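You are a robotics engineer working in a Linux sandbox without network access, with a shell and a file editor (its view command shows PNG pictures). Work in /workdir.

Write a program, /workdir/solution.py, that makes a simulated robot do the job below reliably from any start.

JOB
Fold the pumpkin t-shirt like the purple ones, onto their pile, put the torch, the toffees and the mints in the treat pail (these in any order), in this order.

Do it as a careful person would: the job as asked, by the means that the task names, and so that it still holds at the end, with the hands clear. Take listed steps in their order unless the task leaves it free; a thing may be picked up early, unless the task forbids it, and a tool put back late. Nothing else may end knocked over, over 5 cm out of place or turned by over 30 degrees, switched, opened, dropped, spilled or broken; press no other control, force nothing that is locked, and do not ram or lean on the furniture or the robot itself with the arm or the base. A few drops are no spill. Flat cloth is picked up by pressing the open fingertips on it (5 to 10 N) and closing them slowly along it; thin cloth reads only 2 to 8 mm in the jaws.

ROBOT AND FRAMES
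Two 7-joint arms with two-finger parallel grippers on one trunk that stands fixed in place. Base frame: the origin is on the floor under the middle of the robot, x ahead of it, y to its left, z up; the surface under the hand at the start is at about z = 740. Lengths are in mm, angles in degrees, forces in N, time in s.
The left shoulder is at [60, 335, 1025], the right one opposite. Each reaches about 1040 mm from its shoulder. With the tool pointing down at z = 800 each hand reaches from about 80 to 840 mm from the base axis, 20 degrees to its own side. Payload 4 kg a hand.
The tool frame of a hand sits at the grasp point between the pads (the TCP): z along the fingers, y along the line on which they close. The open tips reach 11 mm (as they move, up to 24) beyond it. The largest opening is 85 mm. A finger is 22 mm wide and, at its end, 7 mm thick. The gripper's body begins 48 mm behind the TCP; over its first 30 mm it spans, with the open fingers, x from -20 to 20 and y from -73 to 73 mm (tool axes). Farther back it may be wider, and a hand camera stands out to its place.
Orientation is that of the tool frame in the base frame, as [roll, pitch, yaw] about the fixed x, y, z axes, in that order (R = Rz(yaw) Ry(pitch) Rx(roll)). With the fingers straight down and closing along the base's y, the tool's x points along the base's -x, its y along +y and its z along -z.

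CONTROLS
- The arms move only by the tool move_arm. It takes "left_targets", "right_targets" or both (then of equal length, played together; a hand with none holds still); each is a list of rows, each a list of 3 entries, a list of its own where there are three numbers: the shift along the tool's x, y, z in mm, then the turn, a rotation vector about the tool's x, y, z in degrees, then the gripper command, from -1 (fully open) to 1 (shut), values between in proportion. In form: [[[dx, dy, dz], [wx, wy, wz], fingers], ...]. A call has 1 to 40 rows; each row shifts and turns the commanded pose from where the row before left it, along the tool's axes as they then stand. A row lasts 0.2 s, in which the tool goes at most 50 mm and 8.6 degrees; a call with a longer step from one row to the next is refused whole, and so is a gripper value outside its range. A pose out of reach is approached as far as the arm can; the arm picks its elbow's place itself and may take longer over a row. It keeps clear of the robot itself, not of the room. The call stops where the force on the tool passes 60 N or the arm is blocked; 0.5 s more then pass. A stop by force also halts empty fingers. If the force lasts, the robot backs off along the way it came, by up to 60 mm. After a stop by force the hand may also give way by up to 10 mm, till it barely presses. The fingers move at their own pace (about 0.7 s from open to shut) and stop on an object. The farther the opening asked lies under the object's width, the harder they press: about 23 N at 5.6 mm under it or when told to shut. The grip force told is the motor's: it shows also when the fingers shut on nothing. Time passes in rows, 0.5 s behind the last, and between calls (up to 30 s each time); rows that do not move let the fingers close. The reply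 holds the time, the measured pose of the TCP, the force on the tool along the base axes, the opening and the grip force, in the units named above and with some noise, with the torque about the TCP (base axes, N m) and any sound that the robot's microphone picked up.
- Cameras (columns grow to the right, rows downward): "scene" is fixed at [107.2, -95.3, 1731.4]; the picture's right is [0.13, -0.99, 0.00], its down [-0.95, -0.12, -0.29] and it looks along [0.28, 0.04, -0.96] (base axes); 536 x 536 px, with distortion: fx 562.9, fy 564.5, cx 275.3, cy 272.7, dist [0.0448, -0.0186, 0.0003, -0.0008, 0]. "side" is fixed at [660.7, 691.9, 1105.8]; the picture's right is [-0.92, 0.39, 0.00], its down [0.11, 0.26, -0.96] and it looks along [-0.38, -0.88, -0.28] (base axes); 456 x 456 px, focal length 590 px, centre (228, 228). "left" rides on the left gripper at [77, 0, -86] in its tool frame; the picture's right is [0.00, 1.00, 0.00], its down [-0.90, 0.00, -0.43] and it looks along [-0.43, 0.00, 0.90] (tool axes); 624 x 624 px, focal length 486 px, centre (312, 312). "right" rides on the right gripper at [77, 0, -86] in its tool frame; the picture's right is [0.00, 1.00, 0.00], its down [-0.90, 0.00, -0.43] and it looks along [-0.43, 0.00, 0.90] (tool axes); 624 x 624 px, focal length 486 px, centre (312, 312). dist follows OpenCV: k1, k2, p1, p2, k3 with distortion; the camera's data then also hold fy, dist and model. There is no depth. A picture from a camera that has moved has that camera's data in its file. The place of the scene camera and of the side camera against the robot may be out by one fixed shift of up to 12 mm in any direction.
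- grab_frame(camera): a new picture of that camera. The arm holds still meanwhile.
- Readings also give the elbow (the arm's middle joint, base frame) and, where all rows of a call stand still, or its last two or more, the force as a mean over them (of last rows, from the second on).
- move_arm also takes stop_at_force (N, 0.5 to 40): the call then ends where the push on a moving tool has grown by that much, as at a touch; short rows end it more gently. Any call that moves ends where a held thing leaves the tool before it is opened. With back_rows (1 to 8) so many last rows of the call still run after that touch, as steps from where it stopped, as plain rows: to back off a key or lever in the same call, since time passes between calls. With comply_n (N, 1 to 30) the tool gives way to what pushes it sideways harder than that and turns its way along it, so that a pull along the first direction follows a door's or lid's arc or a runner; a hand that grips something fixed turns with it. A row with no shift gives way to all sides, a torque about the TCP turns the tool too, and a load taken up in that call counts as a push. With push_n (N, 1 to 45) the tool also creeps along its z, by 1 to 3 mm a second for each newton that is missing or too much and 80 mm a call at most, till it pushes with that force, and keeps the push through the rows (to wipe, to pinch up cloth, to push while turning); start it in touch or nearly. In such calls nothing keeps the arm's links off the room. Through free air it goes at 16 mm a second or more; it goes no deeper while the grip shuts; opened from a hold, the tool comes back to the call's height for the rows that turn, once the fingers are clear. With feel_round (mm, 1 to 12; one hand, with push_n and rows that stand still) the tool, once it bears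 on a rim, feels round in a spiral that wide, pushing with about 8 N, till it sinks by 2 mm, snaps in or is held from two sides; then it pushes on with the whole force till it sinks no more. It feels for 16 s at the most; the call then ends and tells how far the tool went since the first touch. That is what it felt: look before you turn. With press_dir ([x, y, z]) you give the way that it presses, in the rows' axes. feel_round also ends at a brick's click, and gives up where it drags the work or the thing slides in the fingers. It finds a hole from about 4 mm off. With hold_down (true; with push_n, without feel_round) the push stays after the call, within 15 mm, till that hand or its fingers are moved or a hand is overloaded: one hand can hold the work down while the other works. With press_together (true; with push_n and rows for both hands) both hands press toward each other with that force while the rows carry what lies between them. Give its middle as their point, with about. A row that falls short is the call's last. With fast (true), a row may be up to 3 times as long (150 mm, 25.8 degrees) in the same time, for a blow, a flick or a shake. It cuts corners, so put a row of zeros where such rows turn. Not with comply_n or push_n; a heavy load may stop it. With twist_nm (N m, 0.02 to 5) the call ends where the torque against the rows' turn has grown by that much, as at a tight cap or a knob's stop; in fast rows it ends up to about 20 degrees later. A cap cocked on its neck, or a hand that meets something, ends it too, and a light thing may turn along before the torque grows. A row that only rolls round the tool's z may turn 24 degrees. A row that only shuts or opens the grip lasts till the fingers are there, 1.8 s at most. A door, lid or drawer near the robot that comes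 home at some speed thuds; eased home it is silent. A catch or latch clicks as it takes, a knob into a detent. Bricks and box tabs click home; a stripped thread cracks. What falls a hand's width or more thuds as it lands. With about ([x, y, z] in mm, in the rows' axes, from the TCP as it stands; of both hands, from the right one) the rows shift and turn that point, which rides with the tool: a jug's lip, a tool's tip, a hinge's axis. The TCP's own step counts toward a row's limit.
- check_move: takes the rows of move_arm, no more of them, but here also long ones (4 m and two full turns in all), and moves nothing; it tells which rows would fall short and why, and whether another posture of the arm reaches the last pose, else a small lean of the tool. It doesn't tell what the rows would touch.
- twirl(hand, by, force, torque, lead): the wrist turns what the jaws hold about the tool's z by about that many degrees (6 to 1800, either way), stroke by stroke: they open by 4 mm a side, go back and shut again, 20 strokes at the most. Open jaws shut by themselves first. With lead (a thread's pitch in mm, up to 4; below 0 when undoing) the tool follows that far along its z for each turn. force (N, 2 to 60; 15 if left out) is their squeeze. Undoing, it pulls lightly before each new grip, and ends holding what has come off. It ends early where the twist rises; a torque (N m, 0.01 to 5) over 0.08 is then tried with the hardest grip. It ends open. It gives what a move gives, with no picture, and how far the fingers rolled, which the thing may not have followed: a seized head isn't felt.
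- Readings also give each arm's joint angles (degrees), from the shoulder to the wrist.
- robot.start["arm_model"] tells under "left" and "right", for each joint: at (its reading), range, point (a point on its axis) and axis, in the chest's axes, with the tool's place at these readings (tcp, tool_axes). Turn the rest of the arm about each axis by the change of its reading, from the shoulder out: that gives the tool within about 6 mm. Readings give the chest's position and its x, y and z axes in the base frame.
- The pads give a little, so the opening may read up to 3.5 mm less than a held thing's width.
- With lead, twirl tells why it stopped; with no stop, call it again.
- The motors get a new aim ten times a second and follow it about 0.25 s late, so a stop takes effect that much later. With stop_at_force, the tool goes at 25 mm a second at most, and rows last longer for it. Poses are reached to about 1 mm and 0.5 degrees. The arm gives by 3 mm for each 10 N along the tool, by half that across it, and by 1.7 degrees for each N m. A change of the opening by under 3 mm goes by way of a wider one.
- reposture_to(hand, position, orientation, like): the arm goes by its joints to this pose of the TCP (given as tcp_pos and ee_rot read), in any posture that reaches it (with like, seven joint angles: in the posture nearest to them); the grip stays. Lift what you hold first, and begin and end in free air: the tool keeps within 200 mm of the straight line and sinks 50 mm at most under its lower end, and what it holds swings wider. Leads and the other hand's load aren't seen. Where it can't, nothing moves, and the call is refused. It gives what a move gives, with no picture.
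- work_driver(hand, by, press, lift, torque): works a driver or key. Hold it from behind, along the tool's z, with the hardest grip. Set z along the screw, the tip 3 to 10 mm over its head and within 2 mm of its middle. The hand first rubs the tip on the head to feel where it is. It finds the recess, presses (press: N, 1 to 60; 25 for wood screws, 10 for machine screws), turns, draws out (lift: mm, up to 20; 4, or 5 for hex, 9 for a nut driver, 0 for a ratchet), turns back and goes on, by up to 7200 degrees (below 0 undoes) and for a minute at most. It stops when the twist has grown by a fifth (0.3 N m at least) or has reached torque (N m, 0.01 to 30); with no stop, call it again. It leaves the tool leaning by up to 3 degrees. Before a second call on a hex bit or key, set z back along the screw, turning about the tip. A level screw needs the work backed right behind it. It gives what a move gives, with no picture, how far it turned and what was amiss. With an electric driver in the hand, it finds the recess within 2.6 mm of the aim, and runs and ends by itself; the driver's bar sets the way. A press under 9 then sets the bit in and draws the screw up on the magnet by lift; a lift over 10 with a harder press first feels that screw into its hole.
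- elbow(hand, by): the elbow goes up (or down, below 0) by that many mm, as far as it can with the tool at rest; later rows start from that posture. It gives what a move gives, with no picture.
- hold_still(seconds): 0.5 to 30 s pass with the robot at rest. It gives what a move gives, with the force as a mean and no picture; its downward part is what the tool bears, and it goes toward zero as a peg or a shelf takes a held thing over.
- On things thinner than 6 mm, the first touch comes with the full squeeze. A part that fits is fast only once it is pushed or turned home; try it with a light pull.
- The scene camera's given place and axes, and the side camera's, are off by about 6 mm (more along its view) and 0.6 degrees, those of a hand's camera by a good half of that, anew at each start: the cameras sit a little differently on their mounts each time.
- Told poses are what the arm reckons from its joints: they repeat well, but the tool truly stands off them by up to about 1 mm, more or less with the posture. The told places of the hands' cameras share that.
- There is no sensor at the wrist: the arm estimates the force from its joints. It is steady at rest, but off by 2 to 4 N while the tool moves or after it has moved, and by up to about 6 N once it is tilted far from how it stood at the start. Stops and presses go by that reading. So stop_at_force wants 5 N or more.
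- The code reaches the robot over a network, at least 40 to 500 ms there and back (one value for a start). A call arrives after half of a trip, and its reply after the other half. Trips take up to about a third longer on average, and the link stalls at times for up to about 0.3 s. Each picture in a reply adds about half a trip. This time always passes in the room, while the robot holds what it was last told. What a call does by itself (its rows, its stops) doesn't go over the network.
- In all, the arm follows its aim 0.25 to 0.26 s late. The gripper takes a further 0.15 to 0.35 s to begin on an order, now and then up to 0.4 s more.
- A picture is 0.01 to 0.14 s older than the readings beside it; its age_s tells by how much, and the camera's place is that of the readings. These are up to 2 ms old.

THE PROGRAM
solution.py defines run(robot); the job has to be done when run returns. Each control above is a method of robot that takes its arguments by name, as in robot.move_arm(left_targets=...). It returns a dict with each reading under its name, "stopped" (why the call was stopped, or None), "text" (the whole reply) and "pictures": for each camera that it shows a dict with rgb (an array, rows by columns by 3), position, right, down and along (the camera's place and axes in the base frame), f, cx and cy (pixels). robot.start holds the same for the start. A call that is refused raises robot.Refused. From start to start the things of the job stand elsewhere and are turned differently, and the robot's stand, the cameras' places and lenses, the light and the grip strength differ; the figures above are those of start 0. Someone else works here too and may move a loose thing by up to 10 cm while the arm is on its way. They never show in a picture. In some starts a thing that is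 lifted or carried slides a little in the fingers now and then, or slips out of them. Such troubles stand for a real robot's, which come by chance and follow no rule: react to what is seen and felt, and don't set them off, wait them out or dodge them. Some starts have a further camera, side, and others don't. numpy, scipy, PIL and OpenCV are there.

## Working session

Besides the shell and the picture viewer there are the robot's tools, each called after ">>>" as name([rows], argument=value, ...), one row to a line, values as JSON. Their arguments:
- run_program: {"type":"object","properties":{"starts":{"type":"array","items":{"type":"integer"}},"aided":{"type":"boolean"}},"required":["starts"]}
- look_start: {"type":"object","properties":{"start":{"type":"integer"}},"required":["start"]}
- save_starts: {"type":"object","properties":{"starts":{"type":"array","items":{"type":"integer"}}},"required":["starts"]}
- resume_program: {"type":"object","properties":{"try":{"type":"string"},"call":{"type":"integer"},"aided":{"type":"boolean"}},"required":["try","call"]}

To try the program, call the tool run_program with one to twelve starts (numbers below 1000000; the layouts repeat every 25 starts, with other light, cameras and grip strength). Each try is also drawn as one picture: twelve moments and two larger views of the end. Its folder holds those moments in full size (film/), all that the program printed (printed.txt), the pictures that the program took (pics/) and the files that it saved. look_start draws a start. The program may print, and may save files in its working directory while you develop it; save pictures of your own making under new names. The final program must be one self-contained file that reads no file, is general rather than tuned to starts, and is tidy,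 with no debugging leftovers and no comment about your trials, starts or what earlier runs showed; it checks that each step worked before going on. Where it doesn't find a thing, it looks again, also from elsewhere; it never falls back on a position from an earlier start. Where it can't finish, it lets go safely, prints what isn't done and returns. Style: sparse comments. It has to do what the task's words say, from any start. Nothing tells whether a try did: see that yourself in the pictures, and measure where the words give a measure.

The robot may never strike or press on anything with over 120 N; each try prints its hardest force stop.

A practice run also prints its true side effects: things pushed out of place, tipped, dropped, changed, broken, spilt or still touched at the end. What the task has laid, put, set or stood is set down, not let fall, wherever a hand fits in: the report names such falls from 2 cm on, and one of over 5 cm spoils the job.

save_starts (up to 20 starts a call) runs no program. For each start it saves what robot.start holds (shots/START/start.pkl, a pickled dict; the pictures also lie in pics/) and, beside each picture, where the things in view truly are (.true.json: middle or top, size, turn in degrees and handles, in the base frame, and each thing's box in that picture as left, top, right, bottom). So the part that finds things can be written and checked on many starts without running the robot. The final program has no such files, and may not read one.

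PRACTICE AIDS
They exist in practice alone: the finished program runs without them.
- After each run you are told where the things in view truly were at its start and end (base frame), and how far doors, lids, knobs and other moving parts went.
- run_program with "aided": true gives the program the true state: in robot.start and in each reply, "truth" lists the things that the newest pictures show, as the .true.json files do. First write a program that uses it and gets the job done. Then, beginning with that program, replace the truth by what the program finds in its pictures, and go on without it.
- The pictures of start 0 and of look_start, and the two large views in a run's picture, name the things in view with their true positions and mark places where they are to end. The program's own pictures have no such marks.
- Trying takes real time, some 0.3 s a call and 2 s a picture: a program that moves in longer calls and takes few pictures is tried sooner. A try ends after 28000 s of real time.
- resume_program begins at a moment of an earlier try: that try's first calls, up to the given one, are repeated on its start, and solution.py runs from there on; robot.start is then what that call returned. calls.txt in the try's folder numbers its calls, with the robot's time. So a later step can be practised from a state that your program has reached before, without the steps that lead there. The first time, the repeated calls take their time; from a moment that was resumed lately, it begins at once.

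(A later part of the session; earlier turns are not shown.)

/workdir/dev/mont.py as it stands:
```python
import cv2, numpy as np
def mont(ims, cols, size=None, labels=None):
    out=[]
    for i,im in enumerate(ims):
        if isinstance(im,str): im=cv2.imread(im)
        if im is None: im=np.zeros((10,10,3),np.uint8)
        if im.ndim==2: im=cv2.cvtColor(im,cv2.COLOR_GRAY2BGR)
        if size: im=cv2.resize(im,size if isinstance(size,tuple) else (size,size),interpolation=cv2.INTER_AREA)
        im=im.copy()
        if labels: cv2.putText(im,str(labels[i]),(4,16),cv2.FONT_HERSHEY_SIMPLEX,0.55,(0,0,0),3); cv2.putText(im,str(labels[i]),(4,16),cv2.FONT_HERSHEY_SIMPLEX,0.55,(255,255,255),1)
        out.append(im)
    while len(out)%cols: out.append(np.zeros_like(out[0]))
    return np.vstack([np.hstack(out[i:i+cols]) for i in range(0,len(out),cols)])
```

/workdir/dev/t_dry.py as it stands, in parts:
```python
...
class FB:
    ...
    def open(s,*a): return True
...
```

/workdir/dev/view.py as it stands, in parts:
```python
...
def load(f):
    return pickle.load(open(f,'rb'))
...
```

>>> run_program(starts=[925,941,945,946,953,956,961,973,977,980,983,987], aided=true)

```text
start 925: the program ran to its end; ended at 297 s after 142 calls; force stops 0; side effects: none; picture: runs/019_start925/film.png
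truly, at the start (base frame, mm): pumpkin t-shirt middle [573.0, -347.0, 775.0], its own corners (two of the hem, then the upper outer ends) [[528.0, -357.0, 743.0], [570.0, -359.0, 741.0], [626.0, -414.0, 741.0], [544.0, -247.0, 741.0]], the middle of its top edge [625.0, -327.0, 746.0], 21% lying open; torch middle [402.0, 203.0, 782.0], turned 5.0 degrees; treat pail top [551.0, -10.0, 744.0], turned 165.0 degrees; toffees middle [498.0, 201.0, 755.0], turned -78.0 degrees; mints middle [336.0, 12.0, 752.0], turned 129.0 degrees; treat pail middle [551.0, -10.0, 790.0], turned 165.0 degrees
truly, at the end (base frame, mm): pumpkin t-shirt middle [523.0, -690.0, 803.0], its own corners (two of the hem, then the upper outer ends) [[592.0, -602.0, 783.0], [576.0, -774.0, 790.0], [584.0, -747.0, 790.0], [578.0, -655.0, 799.0]], the middle of its top edge [555.0, -676.0, 783.0], 28% lying open; torch middle [707.0, 313.0, 782.0], turned 9.0 degrees; treat pail top [555.0, 373.0, 744.0], turned 162.0 degrees; toffees middle [419.0, 422.0, 755.0], turned -88.0 degrees; mints middle [709.0, 411.0, 752.0], turned 127.0 degrees; folded t-shirt middle [505.0, -684.0, 771.0], turned -89.0 degrees; folded t-shirt middle [515.0, -680.0, 750.0], turned -91.0 degrees

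start 941: the program ran to its end; ended at 287 s after 125 calls; force stops 0; side effects: none; picture: runs/019_start941/film.png
truly, at the start (base frame, mm): pumpkin t-shirt middle [609.0, 61.0, 775.0], its own corners (two of the hem, then the upper outer ends) [[563.0, 64.0, 743.0], [602.0, 50.0, 741.0], [640.0, -18.0, 741.0], [609.0, 166.0, 741.0]], the middle of its top edge [664.0, 65.0, 746.0], 21% lying open; torch middle [466.0, 293.0, 782.0], turned 150.0 degrees; treat pail top [679.0, 364.0, 744.0], turned -68.0 degrees; toffees middle [471.0, 569.0, 755.0], turned -51.0 degrees; mints middle [422.0, 399.0, 752.0], turned -5.0 degrees; treat pail middle [679.0, 364.0, 790.0], turned -68.0 degrees
truly, at the end (base frame, mm): pumpkin t-shirt middle [601.0, -286.0, 802.0], its own corners (two of the hem, then the upper outer ends) [[690.0, -246.0, 799.0], [654.0, -352.0, 783.0], [725.0, -319.0, 780.0], [585.0, -327.0, 786.0]], the middle of its top edge [633.0, -287.0, 808.0], 25% lying open; torch middle [406.0, 509.0, 782.0], turned 153.0 degrees; treat pail top [673.0, 479.0, 744.0], turned -69.0 degrees; toffees middle [471.0, 569.0, 755.0], turned -51.0 degrees; mints middle [511.0, 461.0, 752.0], turned 0.0 degrees; folded t-shirt middle [605.0, -285.0, 771.0], turned -89.0 degrees; folded t-shirt middle [615.0, -281.0, 750.0], turned -91.0 degrees

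start 945: the program ran to its end; ended at 225 s after 100 calls; force stops 0; side effects: none; picture: runs/019_start945/film.png
truly, at the start (base frame, mm): pumpkin t-shirt middle [486.0, -110.0, 775.0], its own corners (two of the hem, then the upper outer ends) [[442.0, -121.0, 743.0], [483.0, -122.0, 741.0], [541.0, -176.0, 741.0], [454.0, -11.0, 741.0]], the middle of its top edge [538.0, -89.0, 746.0], 20% lying open; torch middle [511.0, 321.0, 782.0], turned 6.0 degrees; treat pail top [700.0, 324.0, 744.0], turned -126.0 degrees; toffees middle [376.0, 207.0, 755.0], turned -98.0 degrees; mints middle [481.0, 400.0, 752.0], turned 78.0 degrees; treat pail middle [700.0, 324.0, 790.0], turned -126.0 degrees
truly, at the end (base frame, mm): pumpkin t-shirt middle [512.0, -443.0, 799.0], its own corners (two of the hem, then the upper outer ends) [[534.0, -360.0, 783.0], [549.0, -488.0, 783.0], [531.0, -447.0, 802.0], [552.0, -392.0, 801.0]], the middle of its top edge [544.0, -457.0, 809.0], 27% lying open; torch middle [511.0, 321.0, 782.0], turned 6.0 degrees; treat pail top [700.0, 324.0, 744.0], turned -126.0 degrees; toffees middle [406.0, 483.0, 755.0], turned -99.0 degrees; mints middle [481.0, 400.0, 752.0], turned 78.0 degrees; folded t-shirt middle [505.0, -434.0, 771.0], turned -89.0 degrees; folded t-shirt middle [515.0, -430.0, 750.0], turned -91.0 degrees

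start 946: the program ran to its end; ended at 302 s after 146 calls; force stops 0; side effects: none; picture: runs/019_start946/film.png
truly, at the start (base frame, mm): pumpkin t-shirt middle [745.0, -250.0, 775.0], its own corners (two of the hem, then the upper outer ends) [[705.0, -272.0, 743.0], [745.0, -263.0, 741.0], [815.0, -300.0, 741.0], [689.0, -162.0, 741.0]], the middle of its top edge [789.0, -217.0, 746.0], 21% lying open; torch middle [633.0, 242.0, 782.0], turned 92.0 degrees; treat pail top [676.0, 72.0, 744.0], turned 10.0 degrees; toffees middle [480.0, -44.0, 755.0], turned 141.0 degrees; mints middle [506.0, 105.0, 752.0], turned -98.0 degrees; treat pail middle [676.0, 72.0, 790.0], turned 10.0 degrees
truly, at the end (base frame, mm): pumpkin t-shirt middle [677.0, -638.0, 800.0], its own corners (two of the hem, then the upper outer ends) [[694.0, -554.0, 792.0], [719.0, -686.0, 794.0], [790.0, -706.0, 755.0], [744.0, -547.0, 780.0]], the middle of its top edge [654.0, -671.0, 794.0], 30% lying open; torch middle [525.0, 311.0, 782.0], turned 98.0 degrees; treat pail top [681.0, 370.0, 744.0], turned 15.0 degrees; toffees middle [822.0, 317.0, 755.0], turned 168.0 degrees; mints middle [479.0, 399.0, 752.0], turned -96.0 degrees; folded t-shirt middle [655.0, -634.0, 771.0], turned -89.0 degrees; folded t-shirt middle [665.0, -630.0, 750.0], turned -91.0 degrees

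start 953: the program crashed; ended at 244 s after 110 calls; force stops 0; side effects: pumpkin tee is still touched; picture: runs/019_start953/film.png
truly, at the start (base frame, mm): pumpkin t-shirt middle [605.0, 165.0, 775.0], its own corners (two of the hem, then the upper outer ends) [[561.0, 153.0, 743.0], [602.0, 152.0, 741.0], [661.0, 100.0, 741.0], [571.0, 264.0, 741.0]], the middle of its top edge [656.0, 187.0, 746.0], 21% lying open; torch middle [495.0, 284.0, 782.0], turned 105.0 degrees; treat pail top [700.0, 426.0, 744.0], turned -107.0 degrees; toffees middle [436.0, 688.0, 755.0], turned 118.0 degrees; mints middle [516.0, 381.0, 752.0], turned -92.0 degrees; folded t-shirt middle [555.0, -234.0, 771.0], turned -89.0 degrees; folded t-shirt middle [565.0, -230.0, 750.0], turned -91.0 degrees
truly, at the end (base frame, mm): pumpkin t-shirt middle [486.0, 176.0, 755.0], its own corners (two of the hem, then the upper outer ends) [[468.0, 318.0, 774.0], [369.0, 125.0, 742.0], [525.0, 213.0, 753.0], [488.0, 280.0, 767.0]], the middle of its top edge [500.0, 143.0, 746.0], 30% lying open; torch middle [446.0, 470.0, 782.0], turned 100.0 degrees; treat pail top [703.0, 529.0, 744.0], turned -105.0 degrees; toffees middle [436.0, 688.0, 755.0], turned 118.0 degrees; mints middle [555.0, 483.0, 752.0], turned -88.0 degrees; folded t-shirt middle [565.0, -230.0, 750.0], turned -91.0 degrees; folded t-shirt middle [555.0, -234.0, 771.0], turned -89.0 degrees; treat pail middle [703.0, 529.0, 790.0], turned -105.0 degrees
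Traceback (most recent call last):
  File "solution.py", line 1235, in run
    sh.carry(box, goal, *[(0, 0), (20, 0), (0, 25)][V], peek=peek)
    ~~~~~~~~^^^^^^^^^^^^^^^^^^^^^^^^^^^^^^^^^^^^^^^^^^^^^^^^^^^^^^
  File "solution.py", line 1121, in carry
    body.move({hand: within_reach(hand, at.moved(-28 * unit(box.frame.angle), 105))}, over(box.frame, 40 - half, top + 250, -curl), step=35.0)
                     ~~~~~~~~~~~~^^^^^^^^^^^^^^^^^^^^^^^^^^^^^^^^^^^^^^^^^^^^^^^^^^
  File "solution.py", line 138, in within_reach
    raise Failed(f"the {hand} hand cannot reach {np.round(p.tip)}")
<run_path>.Failed: the right hand cannot reach [523. 170. 850.]

start 956: the program ran to its end; ended at 280 s after 101 calls; force stops 0; side effects: none; picture: runs/019_start956/film.png
truly, at the start (base frame, mm): pumpkin t-shirt middle [561.0, 68.0, 775.0], its own corners (two of the hem, then the upper outer ends) [[521.0, 46.0, 743.0], [561.0, 54.0, 741.0], [630.0, 17.0, 741.0], [505.0, 155.0, 741.0]], the middle of its top edge [605.0, 101.0, 747.0], 21% lying open; torch middle [564.0, 580.0, 782.0], turned 26.0 degrees; treat pail top [722.0, 448.0, 744.0], turned -107.0 degrees; toffees middle [520.0, 297.0, 755.0], turned -96.0 degrees; mints middle [474.0, 512.0, 752.0], turned -8.0 degrees; treat pail middle [722.0, 448.0, 790.0], turned -107.0 degrees
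truly, at the end (base frame, mm): pumpkin t-shirt middle [589.0, -330.0, 797.0], its own corners (two of the hem, then the upper outer ends) [[624.0, -327.0, 783.0], [607.0, -422.0, 789.0], [637.0, -443.0, 780.0], [696.0, -246.0, 748.0]], the middle of its top edge [660.0, -343.0, 785.0], 30% lying open; torch middle [564.0, 580.0, 782.0], turned 26.0 degrees; treat pail top [722.0, 448.0, 744.0], turned -107.0 degrees; toffees middle [493.0, 377.0, 755.0], turned -103.0 degrees; mints middle [474.0, 512.0, 752.0], turned -8.0 degrees; folded t-shirt middle [555.0, -335.0, 771.0], turned -89.0 degrees; folded t-shirt middle [565.0, -331.0, 750.0], turned -91.0 degrees

start 961: the program ran to its end; ended at 319 s after 142 calls; force stops 0; side effects: none; picture: runs/019_start961/film.png
truly, at the start (base frame, mm): pumpkin t-shirt middle [474.0, -386.0, 775.0], its own corners (two of the hem, then the upper outer ends) [[428.0, -389.0, 743.0], [469.0, -398.0, 741.0], [516.0, -461.0, 741.0], [460.0, -283.0, 741.0]], the middle of its top edge [528.0, -375.0, 747.0], 21% lying open; torch middle [362.0, 15.0, 782.0], turned -15.0 degrees; treat pail top [441.0, -157.0, 744.0], turned 89.0 degrees; toffees middle [521.0, -9.0, 755.0], turned 25.0 degrees; mints middle [280.0, -99.0, 752.0], turned 177.0 degrees; treat pail middle [441.0, -157.0, 790.0], turned 89.0 degrees
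truly, at the end (base frame, mm): pumpkin t-shirt middle [500.0, -738.0, 793.0], its own corners (two of the hem, then the upper outer ends) [[535.0, -683.0, 786.0], [543.0, -819.0, 783.0], [586.0, -783.0, 741.0], [562.0, -626.0, 745.0]], the middle of its top edge [583.0, -738.0, 789.0], 34% lying open; torch middle [586.0, 261.0, 782.0], turned -26.0 degrees; treat pail top [441.0, 318.0, 744.0], turned 94.0 degrees; toffees middle [674.0, 265.0, 755.0], turned 26.0 degrees; mints middle [586.0, 364.0, 752.0], turned -177.0 degrees; folded t-shirt middle [455.0, -735.0, 771.0], turned -89.0 degrees; folded t-shirt middle [465.0, -730.0, 750.0], turned -91.0 degrees

start 973: the program crashed; ended at 276 s after 114 calls; force stops 0; side effects: pumpkin tee is still touched; picture: runs/019_start973/film.png
truly, at the start (base frame, mm): pumpkin t-shirt middle [503.0, -95.0, 775.0], its own corners (two of the hem, then the upper outer ends) [[458.0, -103.0, 743.0], [499.0, -107.0, 741.0], [553.0, -164.0, 741.0], [477.0, 6.0, 741.0]], the middle of its top edge [555.0, -77.0, 746.0], 21% lying open; torch middle [466.0, 387.0, 782.0], turned 19.0 degrees; treat pail top [619.0, 184.0, 744.0], turned -56.0 degrees; toffees middle [369.0, -11.0, 755.0], turned 162.0 degrees; mints middle [298.0, 40.0, 752.0], turned -83.0 degrees; treat pail middle [619.0, 184.0, 790.0], turned -56.0 degrees
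truly, at the end (base frame, mm): pumpkin t-shirt middle [494.0, 54.0, 755.0], its own corners (two of the hem, then the upper outer ends) [[479.0, 189.0, 778.0], [380.0, 33.0, 742.0], [438.0, -15.0, 768.0], [466.0, 186.0, 741.0]], the middle of its top edge [490.0, 6.0, 745.0], 29% lying open; torch middle [466.0, 387.0, 782.0], turned 19.0 degrees; treat pail top [613.0, 377.0, 744.0], turned -57.0 degrees; toffees middle [511.0, 473.0, 755.0], turned 166.0 degrees; mints middle [407.0, 480.0, 752.0], turned -83.0 degrees; treat pail middle [613.0, 377.0, 790.0], turned -57.0 degrees
Traceback (most recent call last):
  File "solution.py", line 1235, in run
    sh.carry(box, goal, *[(0, 0), (20, 0), (0, 25)][V], peek=peek)
    ~~~~~~~~^^^^^^^^^^^^^^^^^^^^^^^^^^^^^^^^^^^^^^^^^^^^^^^^^^^^^^
  File "solution.py", line 1121, in carry
    body.move({hand: within_reach(hand, at.moved(-28 * unit(box.frame.angle), 105))}, over(box.frame, 40 - half, top + 250, -curl), step=35.0)
                                                                                      ~~~~^^^^^^^^^^^^^^^^^^^^^^^^^^^^^^^^^^^^^^^^
  File "solution.py", line 1119, in over
    return {hand: within_reach(hand, pose(vec(frame.world(along, 0), z), frame.angle - 90, unit(frame.angle) * lean), frame.angle)}
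                  ~~~~~~~~~~~~^^^^^^^^^^^^^^^^^^^^^^^^^^^^^^^^^^^^^^^^^^^^^^^^^^^^^^^^^^^^^^^^^^^^^^^^^^^^^^^^^^^^^^^^^^^^^^^^^^^^
  File "solution.py", line 138, in within_reach
    raise Failed(f"the {hand} hand cannot reach {np.round(p.tip)}")
<run_path>.Failed: the right hand cannot reach [ 420.   94. 1032.]

start 977: the program ran to its end; ended at 308 s after 134 calls; force stops 0; side effects: none; picture: runs/019_start977/film.png
truly, at the start (base frame, mm): pumpkin t-shirt middle [625.0, -214.0, 775.0], its own corners (two of the hem, then the upper outer ends) [[586.0, -237.0, 743.0], [626.0, -227.0, 741.0], [696.0, -262.0, 741.0], [567.0, -128.0, 741.0]], the middle of its top edge [669.0, -180.0, 746.0], 21% lying open; torch middle [572.0, 39.0, 782.0], turned 42.0 degrees; treat pail top [716.0, 56.0, 744.0], turned -118.0 degrees; toffees middle [543.0, 297.0, 755.0], turned -171.0 degrees; mints middle [639.0, 216.0, 752.0], turned -67.0 degrees; treat pail middle [716.0, 56.0, 790.0], turned -118.0 degrees
truly, at the end (base frame, mm): pumpkin t-shirt middle [645.0, -630.0, 804.0], its own corners (two of the hem, then the upper outer ends) [[737.0, -593.0, 803.0], [718.0, -676.0, 783.0], [770.0, -681.0, 783.0], [623.0, -673.0, 787.0]], the middle of its top edge [696.0, -585.0, 822.0], 23% lying open; torch middle [466.0, 446.0, 782.0], turned 42.0 degrees; treat pail top [716.0, 371.0, 744.0], turned -121.0 degrees; toffees middle [424.0, 458.0, 755.0], turned -119.0 degrees; mints middle [570.0, 414.0, 752.0], turned -66.0 degrees; folded t-shirt middle [655.0, -634.0, 771.0], turned -89.0 degrees; folded t-shirt middle [665.0, -630.0, 750.0], turned -91.0 degrees

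start 980: the program ran to its end; ended at 331 s after 146 calls; force stops 0; side effects: none; picture: runs/019_start980/film.png
truly, at the start (base frame, mm): pumpkin t-shirt middle [728.0, -419.0, 775.0], its own corners (two of the hem, then the upper outer ends) [[684.0, -433.0, 743.0], [725.0, -432.0, 741.0], [787.0, -481.0, 741.0], [689.0, -322.0, 741.0]], the middle of its top edge [778.0, -395.0, 746.0], 21% lying open; torch middle [489.0, -286.0, 782.0], turned -123.0 degrees; treat pail top [694.0, -152.0, 744.0], turned -92.0 degrees; toffees middle [541.0, 82.0, 755.0], turned -176.0 degrees; mints middle [504.0, -146.0, 752.0], turned 150.0 degrees
truly, at the end (base frame, mm): pumpkin t-shirt middle [664.0, -834.0, 800.0], its own corners (two of the hem, then the upper outer ends) [[759.0, -794.0, 786.0], [728.0, -861.0, 787.0], [750.0, -940.0, 755.0], [703.0, -771.0, 783.0]], the middle of its top edge [722.0, -830.0, 787.0], 26% lying open; torch middle [484.0, 253.0, 782.0], turned -120.0 degrees; treat pail top [683.0, 223.0, 744.0], turned -99.0 degrees; toffees middle [528.0, 198.0, 755.0], turned 152.0 degrees; mints middle [839.0, 177.0, 752.0], turned 154.0 degrees; folded t-shirt middle [655.0, -834.0, 771.0], turned -89.0 degrees; folded t-shirt middle [665.0, -830.0, 750.0], turned -91.0 degrees

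start 983: the program ran to its end; ended at 276 s after 132 calls; force stops 0; side effects: none; picture: runs/019_start983/film.png
truly, at the start (base frame, mm): pumpkin t-shirt middle [503.0, -121.0, 775.0], its own corners (two of the hem, then the upper outer ends) [[464.0, -145.0, 743.0], [504.0, -134.0, 741.0], [574.0, -169.0, 741.0], [444.0, -35.0, 741.0]], the middle of its top edge [547.0, -87.0, 747.0], 21% lying open; torch middle [258.0, 202.0, 782.0], turned 54.0 degrees; treat pail top [575.0, 238.0, 744.0], turned -56.0 degrees; toffees middle [423.0, 314.0, 755.0], turned 164.0 degrees; mints middle [354.0, 158.0, 752.0], turned -36.0 degrees; treat pail middle [575.0, 238.0, 790.0], turned -56.0 degrees
truly, at the end (base frame, mm): pumpkin t-shirt middle [459.0, -427.0, 803.0], its own corners (two of the hem, then the upper outer ends) [[563.0, -345.0, 772.0], [505.0, -503.0, 783.0], [572.0, -470.0, 780.0], [437.0, -421.0, 786.0]], the middle of its top edge [516.0, -430.0, 787.0], 25% lying open; torch middle [435.0, 406.0, 782.0], turned 53.0 degrees; treat pail top [588.0, 376.0, 744.0], turned -55.0 degrees; toffees middle [423.0, 314.0, 755.0], turned 164.0 degrees; mints middle [393.0, 508.0, 752.0], turned -32.0 degrees; folded t-shirt middle [455.0, -435.0, 771.0], turned -89.0 degrees; folded t-shirt middle [465.0, -430.0, 750.0], turned -91.0 degrees

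start 987: the program ran to its end; ended at 291 s after 140 calls; force stops 0; side effects: none; picture: runs/019_start987/film.png
truly, at the start (base frame, mm): pumpkin t-shirt middle [525.0, -101.0, 775.0], its own corners (two of the hem, then the upper outer ends) [[481.0, -90.0, 743.0], [516.0, -111.0, 741.0], [543.0, -185.0, 741.0], [543.0, 2.0, 741.0]], the middle of its top edge [580.0, -106.0, 746.0], 20% lying open; torch middle [456.0, 258.0, 782.0], turned -146.0 degrees; treat pail top [632.0, 262.0, 744.0], turned -90.0 degrees; toffees middle [478.0, 109.0, 755.0], turned -47.0 degrees; mints middle [333.0, 272.0, 752.0], turned 173.0 degrees; treat pail middle [632.0, 262.0, 790.0], turned -90.0 degrees
truly, at the end (base frame, mm): pumpkin t-shirt middle [509.0, -533.0, 799.0], its own corners (two of the hem, then the upper outer ends) [[601.0, -438.0, 776.0], [578.0, -619.0, 783.0], [621.0, -598.0, 790.0], [492.0, -553.0, 792.0]], the middle of its top edge [588.0, -533.0, 785.0], 31% lying open; torch middle [465.0, 360.0, 782.0], turned -147.0 degrees; treat pail top [631.0, 375.0, 744.0], turned -88.0 degrees; toffees middle [523.0, 470.0, 755.0], turned -47.0 degrees; mints middle [420.0, 448.0, 752.0], turned 167.0 degrees; folded t-shirt middle [505.0, -535.0, 771.0], turned -89.0 degrees; folded t-shirt middle [515.0, -531.0, 750.0], turned -91.0 degrees
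```

```bash
cd /workdir; python3 dev/cl.py 019 230 all; for d in runs/019*; do echo $d; grep SHIRT $d/log.txt | grep -v -e goal | sed 's/np.float64//g; s/Frame(origin=array//; s/SHIRT //' | sed -E 's/([0-9]\.[0-9]{2})[0-9]+/\1/g' | cut -c1-200; done
```

```text
runs/019_start925
unfurled area 99555 printed 97
collar ([677.7,  10. ]), angle=182.04) 5.63
laid V1 ([354.3,  -9.6]), angle=1.36) 10.7 area 132252 printed 0 s -11.0 412.0 sides [[176, 214, 157, 156, 157, 155], [-163, -187, -163, -165, -165, -160]]
side area 109839 printed 0 s -21.0 414.0 sides [[174, 210, 191, 153, 152, 151], [-101, -101, -101, -101, -101, -98]]
side area 85058 printed 0 s -21.0 414.0 sides [[101, 101, 103, 106, 104, 101], [-101, -101, -99, -100, -99, -93]]
half Box(frame=([455.1,  -2.8]), angle=2.55), length=(213.88), width=(211.96), fill=(0.93)) area 42767 printed 0
piled [ 20.  -16.1] 4.3 ((231.04), (223.44), (0.78)) area 40947 printed 1159
runs/019_start941
unfurled area 101313 printed 171
collar ([728.8, 112.5]), angle=184.11) 4.31
laid V1 ([420.5,  41.5]), angle=11.17) 10.8 area 133068 printed 0 s -10.0 413.0 sides [[224, 277, 237, 185, 173, 159], [-180, -163, -130, -142, -155, -15]]
side area 112115 printed 0 s -12.0 414.0 sides [[204, 279, 241, 181, 166, 150], [-94, -95, -96, -98, -100, -36]]
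side area 77053 printed 0 s -10.0 420.0 sides [[97, 102, 102, 102, 102, 96], [-97, -96, -95, -96, -95, -36]]
half Box(frame=([507.5,  60.5]), angle=11.07), length=(214.11), width=(201.63), fill=(0.91)) area 39913 printed 0
piled [ 8.2 -9.1] -6.8 ((232.01), (195.46), (0.78)) area 35909 printed 2364
runs/019_start945
unfurled area 101201 printed 405
collar ([682.8, -41.2]), angle=182.21) 5.99
laid V1 ([367.2,  -0.8]), angle=-6.48) 10.4 area 129227 printed 0 s -3.0 410.0 sides [[181, 158, 121, 132, 144, -69], [-235, -260, -196, -190, -178, -158]]
side area 89559 printed 0 s -0.0 408.0 sides [[179, 158, 116, 126, 135, -47], [-88, -101, -104, -105, -100, -98]]
side area 81602 printed 0 s -4.0 411.0 sides [[93, 103, 120, 132, 141, -21], [-86, -100, -100, -100, -94, -86]]
half Box(frame=([456. ,  -3.5]), angle=-8.74), length=(205.27), width=(238.80), fill=(0.88)) area 43687 printed 0
piled [13.1 -9.8] 0.3 ((216.55), (236.65), (0.76)) area 39361 printed 2382
runs/019_start946
unfurled area 86315 printed 381
collar ([765., -65.]), angle=180.94) 9.49
laid V1 ([467.1,  85. ]), angle=-12.71) 8.1 area 114728 printed 19 s -8.0 389.0 sides [[142, 149, 114, 133, 148], [-206, -238, -176, -173, -165]]
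side area 85839 printed 0 s -4.0 395.0 sides [[139, 152, 109, 127, 140], [-99, -106, -107, -106, -106]]
side area 82217 printed 0 s -4.0 395.0 sides [[112, 126, 111, 129, 139], [-100, -106, -107, -106, -102]]
half Box(frame=([564.5,  82.8]), angle=-14.56), length=(191.75), width=(251.55), fill=(0.82)) area 40330 printed 0
piled [27.5 -3.8] -1.5 ((233.07), (228.82), (0.73)) area 39401 printed 935
runs/019_start953
unfurled area 98625 printed 343
collar ([673.3, 159.5]), angle=172.86) 11.95
laid V2 ([368.2, 205.6]), angle=-17.32) 5.9 area 110267 printed 0 s -14.0 379.0 sides [[154, 112, 124, 138, 153], [-93, -214, -202, -172, -168]]
side area 85594 printed 1 s -10.0 379.0 sides [[152, 140, 119, 132, 146], [-89, -101, -101, -105, -115]]
side area 80786 printed 3 s -3.0 384.0 sides [[124, 107, 121, 128, 135], [-87, -100, -100, -102, -108]]
half Box(frame=([468. , 188.4]), angle=-18.84), length=(196.11), width=(256.73), fill=(0.89)) area 45487 printed 0
runs/019_start956
unfurled area 99952 printed 575
collar ([682.1,  66.7]), angle=177.74) 7.29
laid V2 ([371.1,  -0. ]), angle=3.01) 11.2 area 121629 printed 2 s -6.0 389.0 sides [[250, 258, 188, 182, 170], [-164, -116, -127, -138, -150]]
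side area 109267 printed 0 s -13.0 392.0 sides [[243, 261, 225, 179, 165], [-105, -110, -116, -119, -101]]
side area 75040 printed 0 s -11.0 398.0 sides [[91, 100, 103, 103, 102, 64], [-107, -108, -114, -116, -98, 58]]
half Box(frame=([466.5, -12.7]), angle=6.07), length=(202.05), width=(233.00), fill=(0.83)) area 39493 printed 0
piled [23.4  1.7] -2.0 ((226.82), (241.50), (0.70)) area 39121 printed 3028
runs/019_start961
unfurled area 103403 printed 1300
collar ([689.8, -53. ]), angle=181.97) 11.23
laid V2 ([365. ,  21.1]), angle=-10.92) 8.2 area 124436 printed 5 s -9.0 407.0 sides [[152, 111, 126, 138, 147, -78], [-240, -274, -235, -186, -174, -150]]
side area 89511 printed 0 s -0.0 409.0 sides [[157, 145, 120, 129, 139, -42], [-91, -103, -110, -110, -114, -110]]
side area 86758 printed 0 s 2.0 411.0 sides [[124, 108, 121, 134, 145, -30], [-93, -104, -110, -108, -111, -107]]
half Box(frame=([463.1,  12.6]), angle=-15.06), length=(201.92), width=(264.65), fill=(0.83)) area 45291 printed 0
piled [40.3  2.6] 38.2 ((237.53), (244.27), (0.76)) area 44920 printed 1861
runs/019_start973
unfurled area 98683 printed 334
collar ([682.9,  -0.2]), angle=182.63) 8.03
laid V2 ([372.2,  67.3]), angle=-10.77) 10.3 area 119495 printed 0 s -15.0 411.0 sides [[129, 135, 116, 128, 143, -39], [-222, -226, -215, -182, -174, -158]]
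side area 82936 printed 0 s -9.0 410.0 sides [[131, 136, 115, 125, 137, -13], [-73, -88, -97, -101, -100, -91]]
side area 84998 printed 8 s -3.0 411.0 sides [[151, 150, 123, 134, 144, -6], [-70, -85, -92, -94, -92, -81]]
half Box(frame=([478.6,  77.4]), angle=-15.46), length=(202.41), width=(244.77), fill=(0.87)) area 43596 printed 0
runs/019_start977
unfurled area 101372 printed 33
collar ([771.5,   6. ]), angle=181.18) 3.13
laid V0 ([448.2, -79.3]), angle=12.11) 8.2 area 135700 printed 0 s 0.0 426.0 sides [[132, 274, 257, 190, 177, 155], [-182, -169, -127, -138, -149, -84]]
side area 114632 printed 0 s -3.0 427.0 sides [[124, 269, 256, 187, 172, 150], [-98, -97, -96, -97, -95, -78]]
side area 78749 printed 0 s -5.0 433.0 sides [[84, 99, 104, 102, 103, 101], [-99, -97, -96, -96, -93, -77]]
half Box(frame=([526.5, -65.9]), angle=15.81), length=(220.31), width=(203.53), fill=(0.90)) area 41084 printed 0
piled [9.6 0. ] -4.3 ((237.13), (183.21), (0.75)) area 33113 printed 2538
runs/019_start980
unfurled area 104003 printed 309
collar ([ 780.7, -160. ]), angle=179.90) 2.86
laid V0 ([ 434.9, -156.1]), angle=2.35) 3.4 area 136959 printed 0 s -5.0 435.0 sides [[172, 183, 179, 157, 158, 157], [-177, -193, -208, -161, -158, -153]]
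side area 109792 printed 3 s -7.0 437.0 sides [[167, 182, 178, 153, 152, 151], [-97, -137, -118, -104, -103, -93]]
side area 93902 printed 0 s -8.0 437.0 sides [[91, 129, 124, 115, 122, 123], [-98, -138, -119, -103, -102, -90]]
half Box(frame=([ 538.5, -158.5]), angle=0.0), length=(223.0), width=(277.0), fill=(0.81)) area 50769 printed 0
piled [ 5.5 -3.7] 11.8 ((214.32), (224.63), (0.76)) area 36975 printed 2489
runs/019_start983
unfurled area 97525 printed 0
collar ([676.3,   7.4]), angle=180.97) 3.52
laid V0 ([319.9,  -9.6]), angle=4.81) 2.4 area 141865 printed 0 s -4.0 442.0 sides [[170, 218, 210, 162, 161, 155], [-155, -169, -176, -163, -163, -163]]
side area 118160 printed 0 s -7.0 440.0 sides [[170, 216, 206, 156, 154, 148], [-119, -124, -123, -106, -107, -102]]
side area 89860 printed 0 s -6.0 441.0 sides [[87, 94, 94, 99, 106, 114], [-121, -125, -125, -105, -105, -97]]
half Box(frame=([426.7, -27.3]), angle=2.93), length=(225.31), width=(248.62), fill=(0.88)) area 50007 printed 0
piled [ 9.5 -2.7] -0.1 ((219.67), (222.02), (0.74)) area 36511 printed 1488
runs/019_start987
unfurled area 89670 printed 478
collar ([679.4,   0.6]), angle=182.82) 2.38
laid V0 ([350.8, -49.7]), angle=8.36) 10.4 area 130611 printed 0 s -10.0 415.0 sides [[180, 265, 228, 173, 164, 156], [-155, -184, -135, -141, -148, -147]]
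side area 108903 printed 0 s -14.0 417.0 sides [[172, 263, 231, 167, 157, 147], [-90, -89, -91, -93, -95, -96]]
side area 80184 printed 0 s -32.0 420.0 sides [[97, 98, 98, 97, 99, 95], [-91, -89, -90, -92, -92, -89]]
half Box(frame=([443.5, -35.1]), angle=10.06), length=(224.84), width=(197.51), fill=(0.64)) area 29226 printed 0
piled [14.1  1. ] 11.5 ((226.26), (225.27), (0.81)) area 41865 printed 1894
```

View /workdir/viz/m.png

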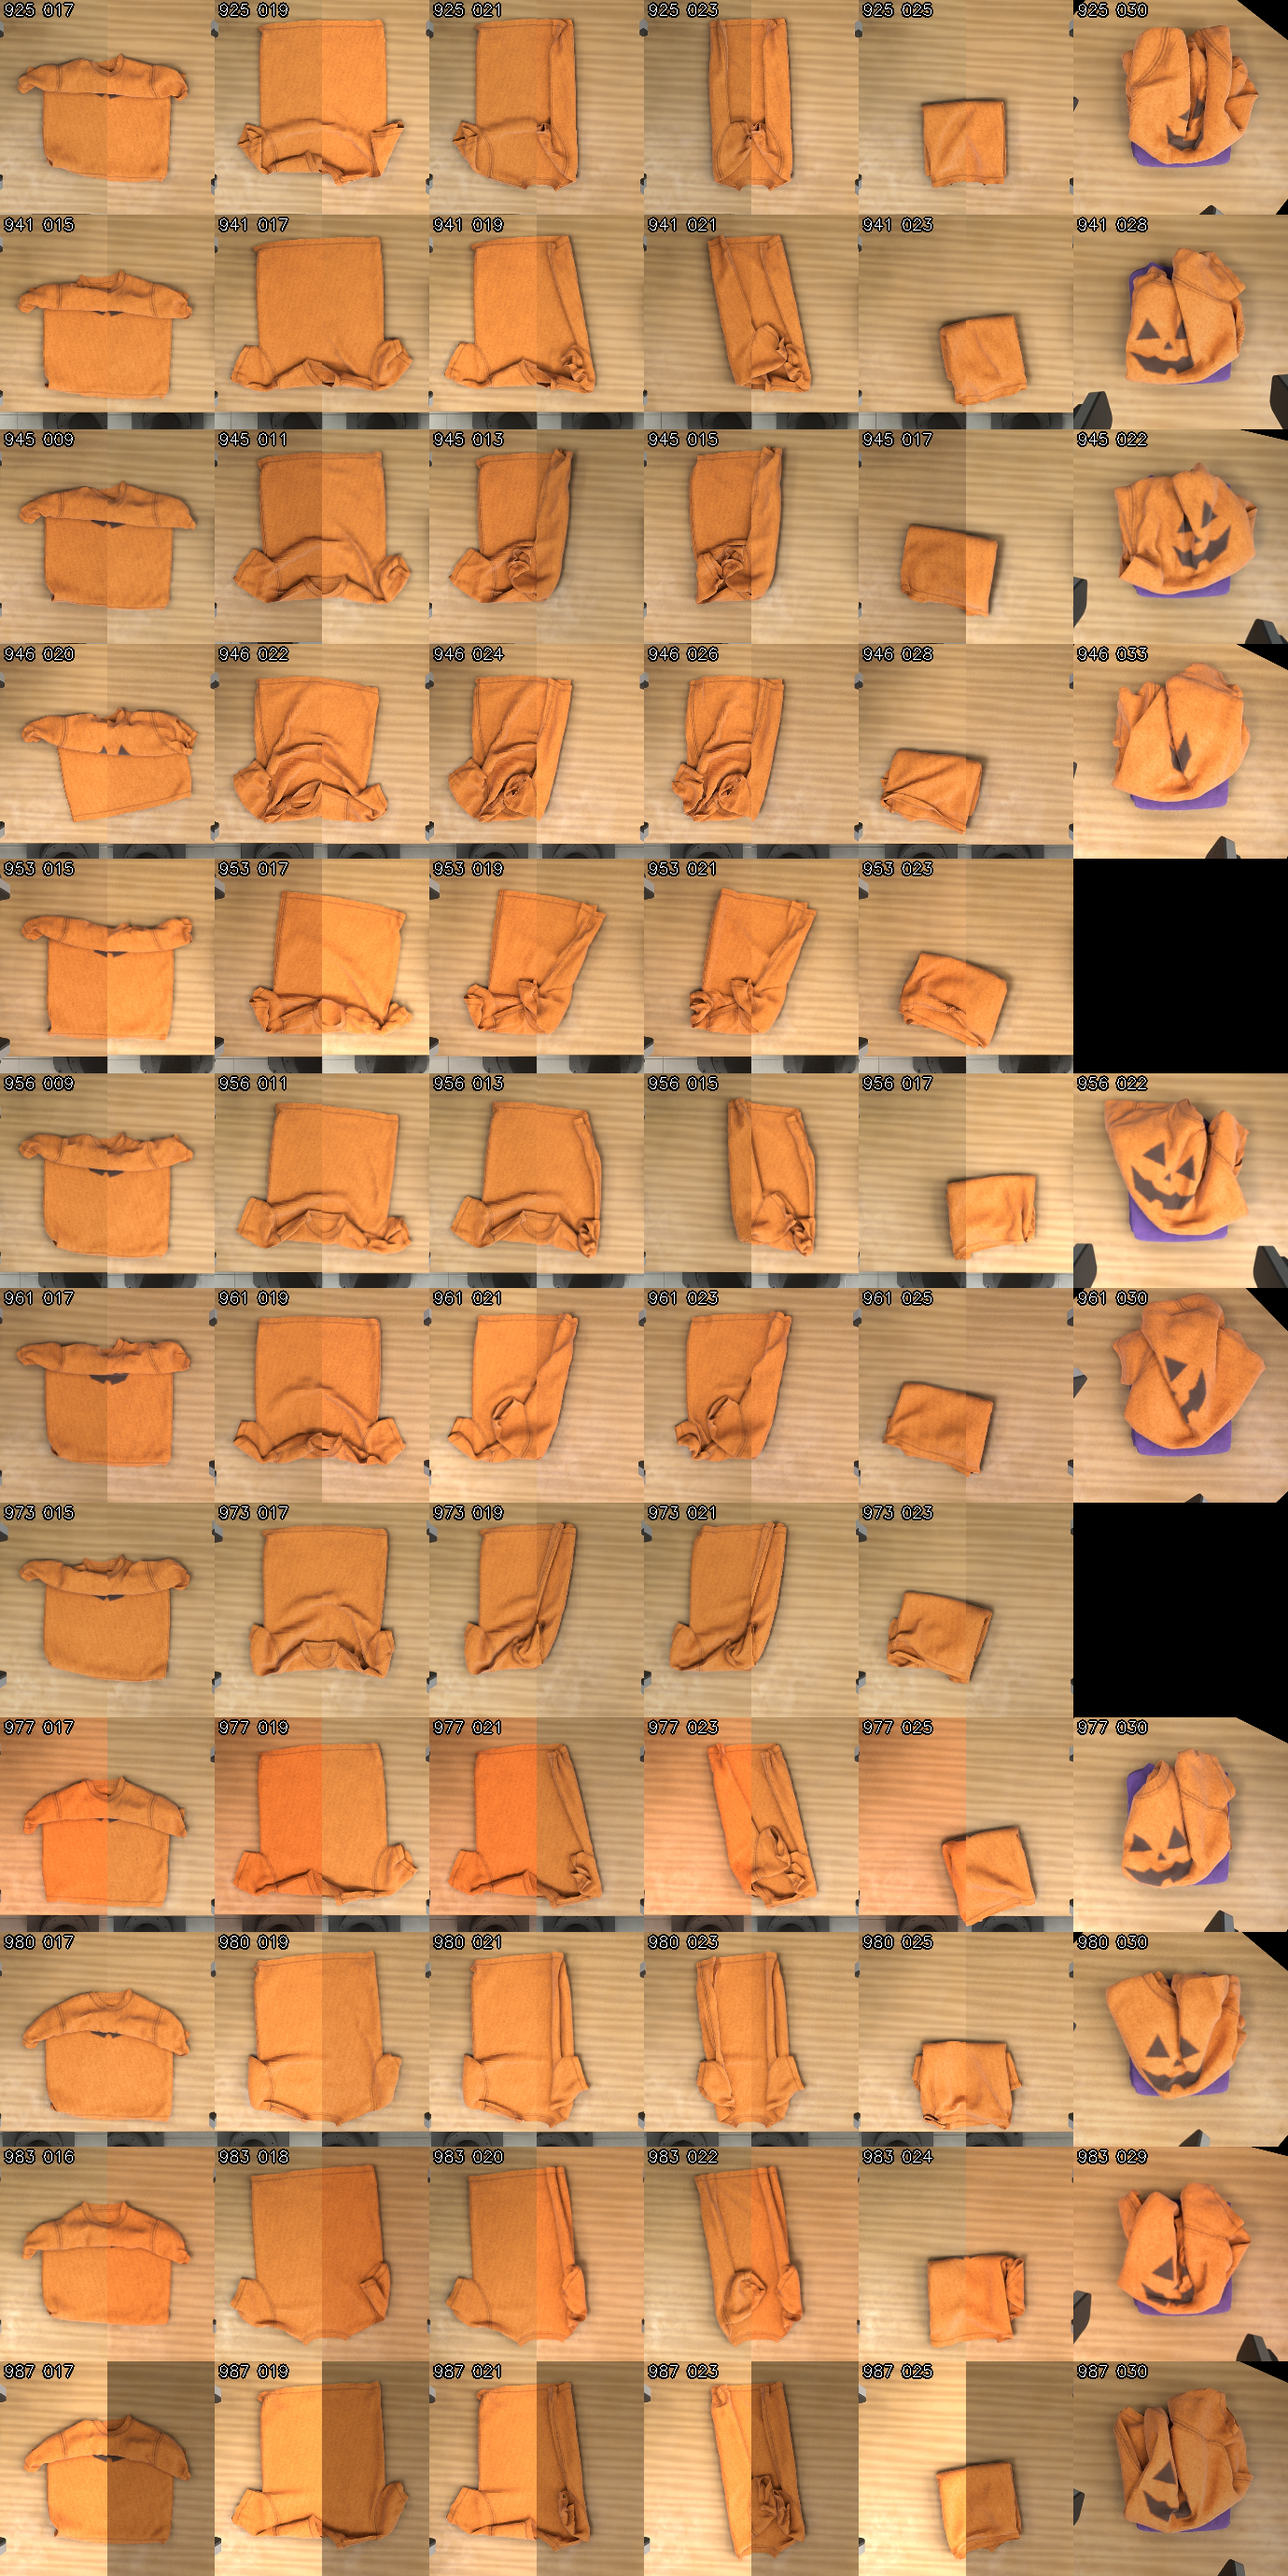

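```bash
cd /workdir; cat > dev/pk.py <<'E'
import sys,glob,pickle,os,cv2,numpy as np; sys.path.insert(0,'/workdir/dev')
from mont import mont
run,size,per=sys.argv[1],int(sys.argv[2]),int(sys.argv[3]); sel=eval(sys.argv[4]) if len(sys.argv)>4 else None
ims,labs=[],[]
for r in sorted(glob.glob(f'/workdir/runs/{run}_*')):
    k=int(r.split('start')[-1])
    if sel and k not in sel: continue
    for f in sorted(glob.glob(r+'/v*pkl')):
        d=pickle.load(open(f,'rb'))
        if d['who'].startswith('peek'): ims.append(d['pic']['rgb'][...,::-1]); labs.append(f"{k} {os.path.basename(f)[1:4]}")
cv2.imwrite('/workdir/viz/m.png',mont(ims,per,size,labs))
E
python3 dev/pk.py 019 380 4 "(925,941,977,980,983,987)"; grep -n -e carry -e "lay" runs/019_start977/log.txt | cut -c1-260 | tail -22
```

```text
90:#77 [158.0 424s] travel<pinch<lay l:[723,131,910] y-75 l[6,-24] F[-1.0,-0.6,-1.6] g35.1 j[-16,66,-70,52,41,72,45] r:[725,-119,910] y75 l[7,24] F[-1.5,-2.4,1.1] g35.1 j[-14,67,-74,52,46,73,43] 
91:#78 [161.6 460s] pinch<lay l:[725,130,749] y-75 l[7,-25] F[-4.3,-0.2,8.9] g2.8 j[-17,77,-66,61,48,56,44] r:[726,-118,747] y75 l[6,25] F[-3.3,0.8,9.8] g2.8 j[-16,80,-70,60,53,58,42] 
92:#79 [165.3 510s] lay l:[948,122,1160] y-80 l[55,-20] F[-3.0,-0.1,0.5] g2.8 j[-4,58,-65,34,60,46,50] r:[948,-130,1160] y80 l[55,20] F[-3.3,1.2,0.3] g2.8 j[-5,59,-69,34,65,47,50] 
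93:#80 [169.9 571s] lay l:[490,121,751] y-80 l[0,-20] F[-1.7,1.7,0.7] g2.4 j[-23,61,-60,106,54,38,20] r:[489,-131,752] y80 l[0,20] F[-1.2,0.8,0.3] g2.8 j[-26,64,-65,107,59,42,18] 
94:#81 [171.8 592s] open<release<lay l:[490,121,750] y-80 l[0,-20] F[-2.1,0.0,-0.3] g30.4 j[-23,61,-60,106,54,38,20] r:[489,-130,751] y80 l[0,20] F[0.9,0.8,0.6] g29.5 j[-26,64,-65,107,59,42,18] 
95:#82 [173.2 605s] release<lay l:[489,122,831] y-80 l[0,-20] F[-0.8,0.5,-0.3] g30.4 j[-27,55,-69,104,46,48,24] r:[488,-131,832] y80 l[0,20] F[-1.4,0.4,0.3] g29.5 j[-30,58,-74,104,50,51,21] 
138:#119 [270.1 1194s] travel<pinch<carry r:[620,-37,910] y-74 l[0,0] F[-0.7,-1.7,2.4] g55.2 j[11,57,-49,49,40,86,-120] 
139:#120 [273.4 1229s] pinch<carry r:[621,-37,746] y-74 l[0,0] F[-1.6,0.2,9.3] g5.6 j[10,67,-45,60,45,68,-125] 
140:#121 [276.5 1287s] carry r:[457,-85,1032] y-74 l[0,0] F[-0.7,-0.1,0.1] g5.6 j[-2,33,-59,76,28,86,-129] 
141:#122 [280.5 1349s] settle<travel<peek<carry l:[459,216,1060] y-90 l[0,-70] F[0.0,-0.4,0.6] g85.3 j[-68,61,-82,101,-11,60,92] 
142:#123 [281.5 1365s] travel<peek<carry l:[459,214,1060] y-90 l[0,-70] F[-0.3,0.4,-0.9] g85.3 j[-68,61,-82,100,-11,60,92] 
143:#124 pic 28 left peek<carry
144:#125 [286.6 1455s] carry r:[780,-633,1032] y-90 l[28,0] F[-0.6,0.3,0.4] g5.2 j[-39,58,-54,29,37,76,-74] 
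145:#126 [290.7 1506s] travel<peek<carry l:[599,-331,1059] y-90 l[0,-70] F[0.1,-0.4,-0.5] g85.3 j[14,66,-60,52,-11,35,71] 
146:#127 pic 29 left peek<carry
147:#128 [295.0 1554s] carry r:[570,-634,797] y-90 l[20,0] F[-0.1,-0.2,2.3] g5.2 j[-66,54,-50,93,47,37,-90] 
148:#129 [297.0 1568s] open<release<carry r:[570,-634,798] y-90 l[20,0] F[-0.9,-0.4,0.6] g45.2 j[-66,54,-50,93,47,37,-90] 
149:#130 [298.4 1579s] release<carry r:[561,-635,901] y-90 l[20,0] F[0.6,0.2,0.5] g45.2 j[-71,46,-60,88,40,50,-85] 
```

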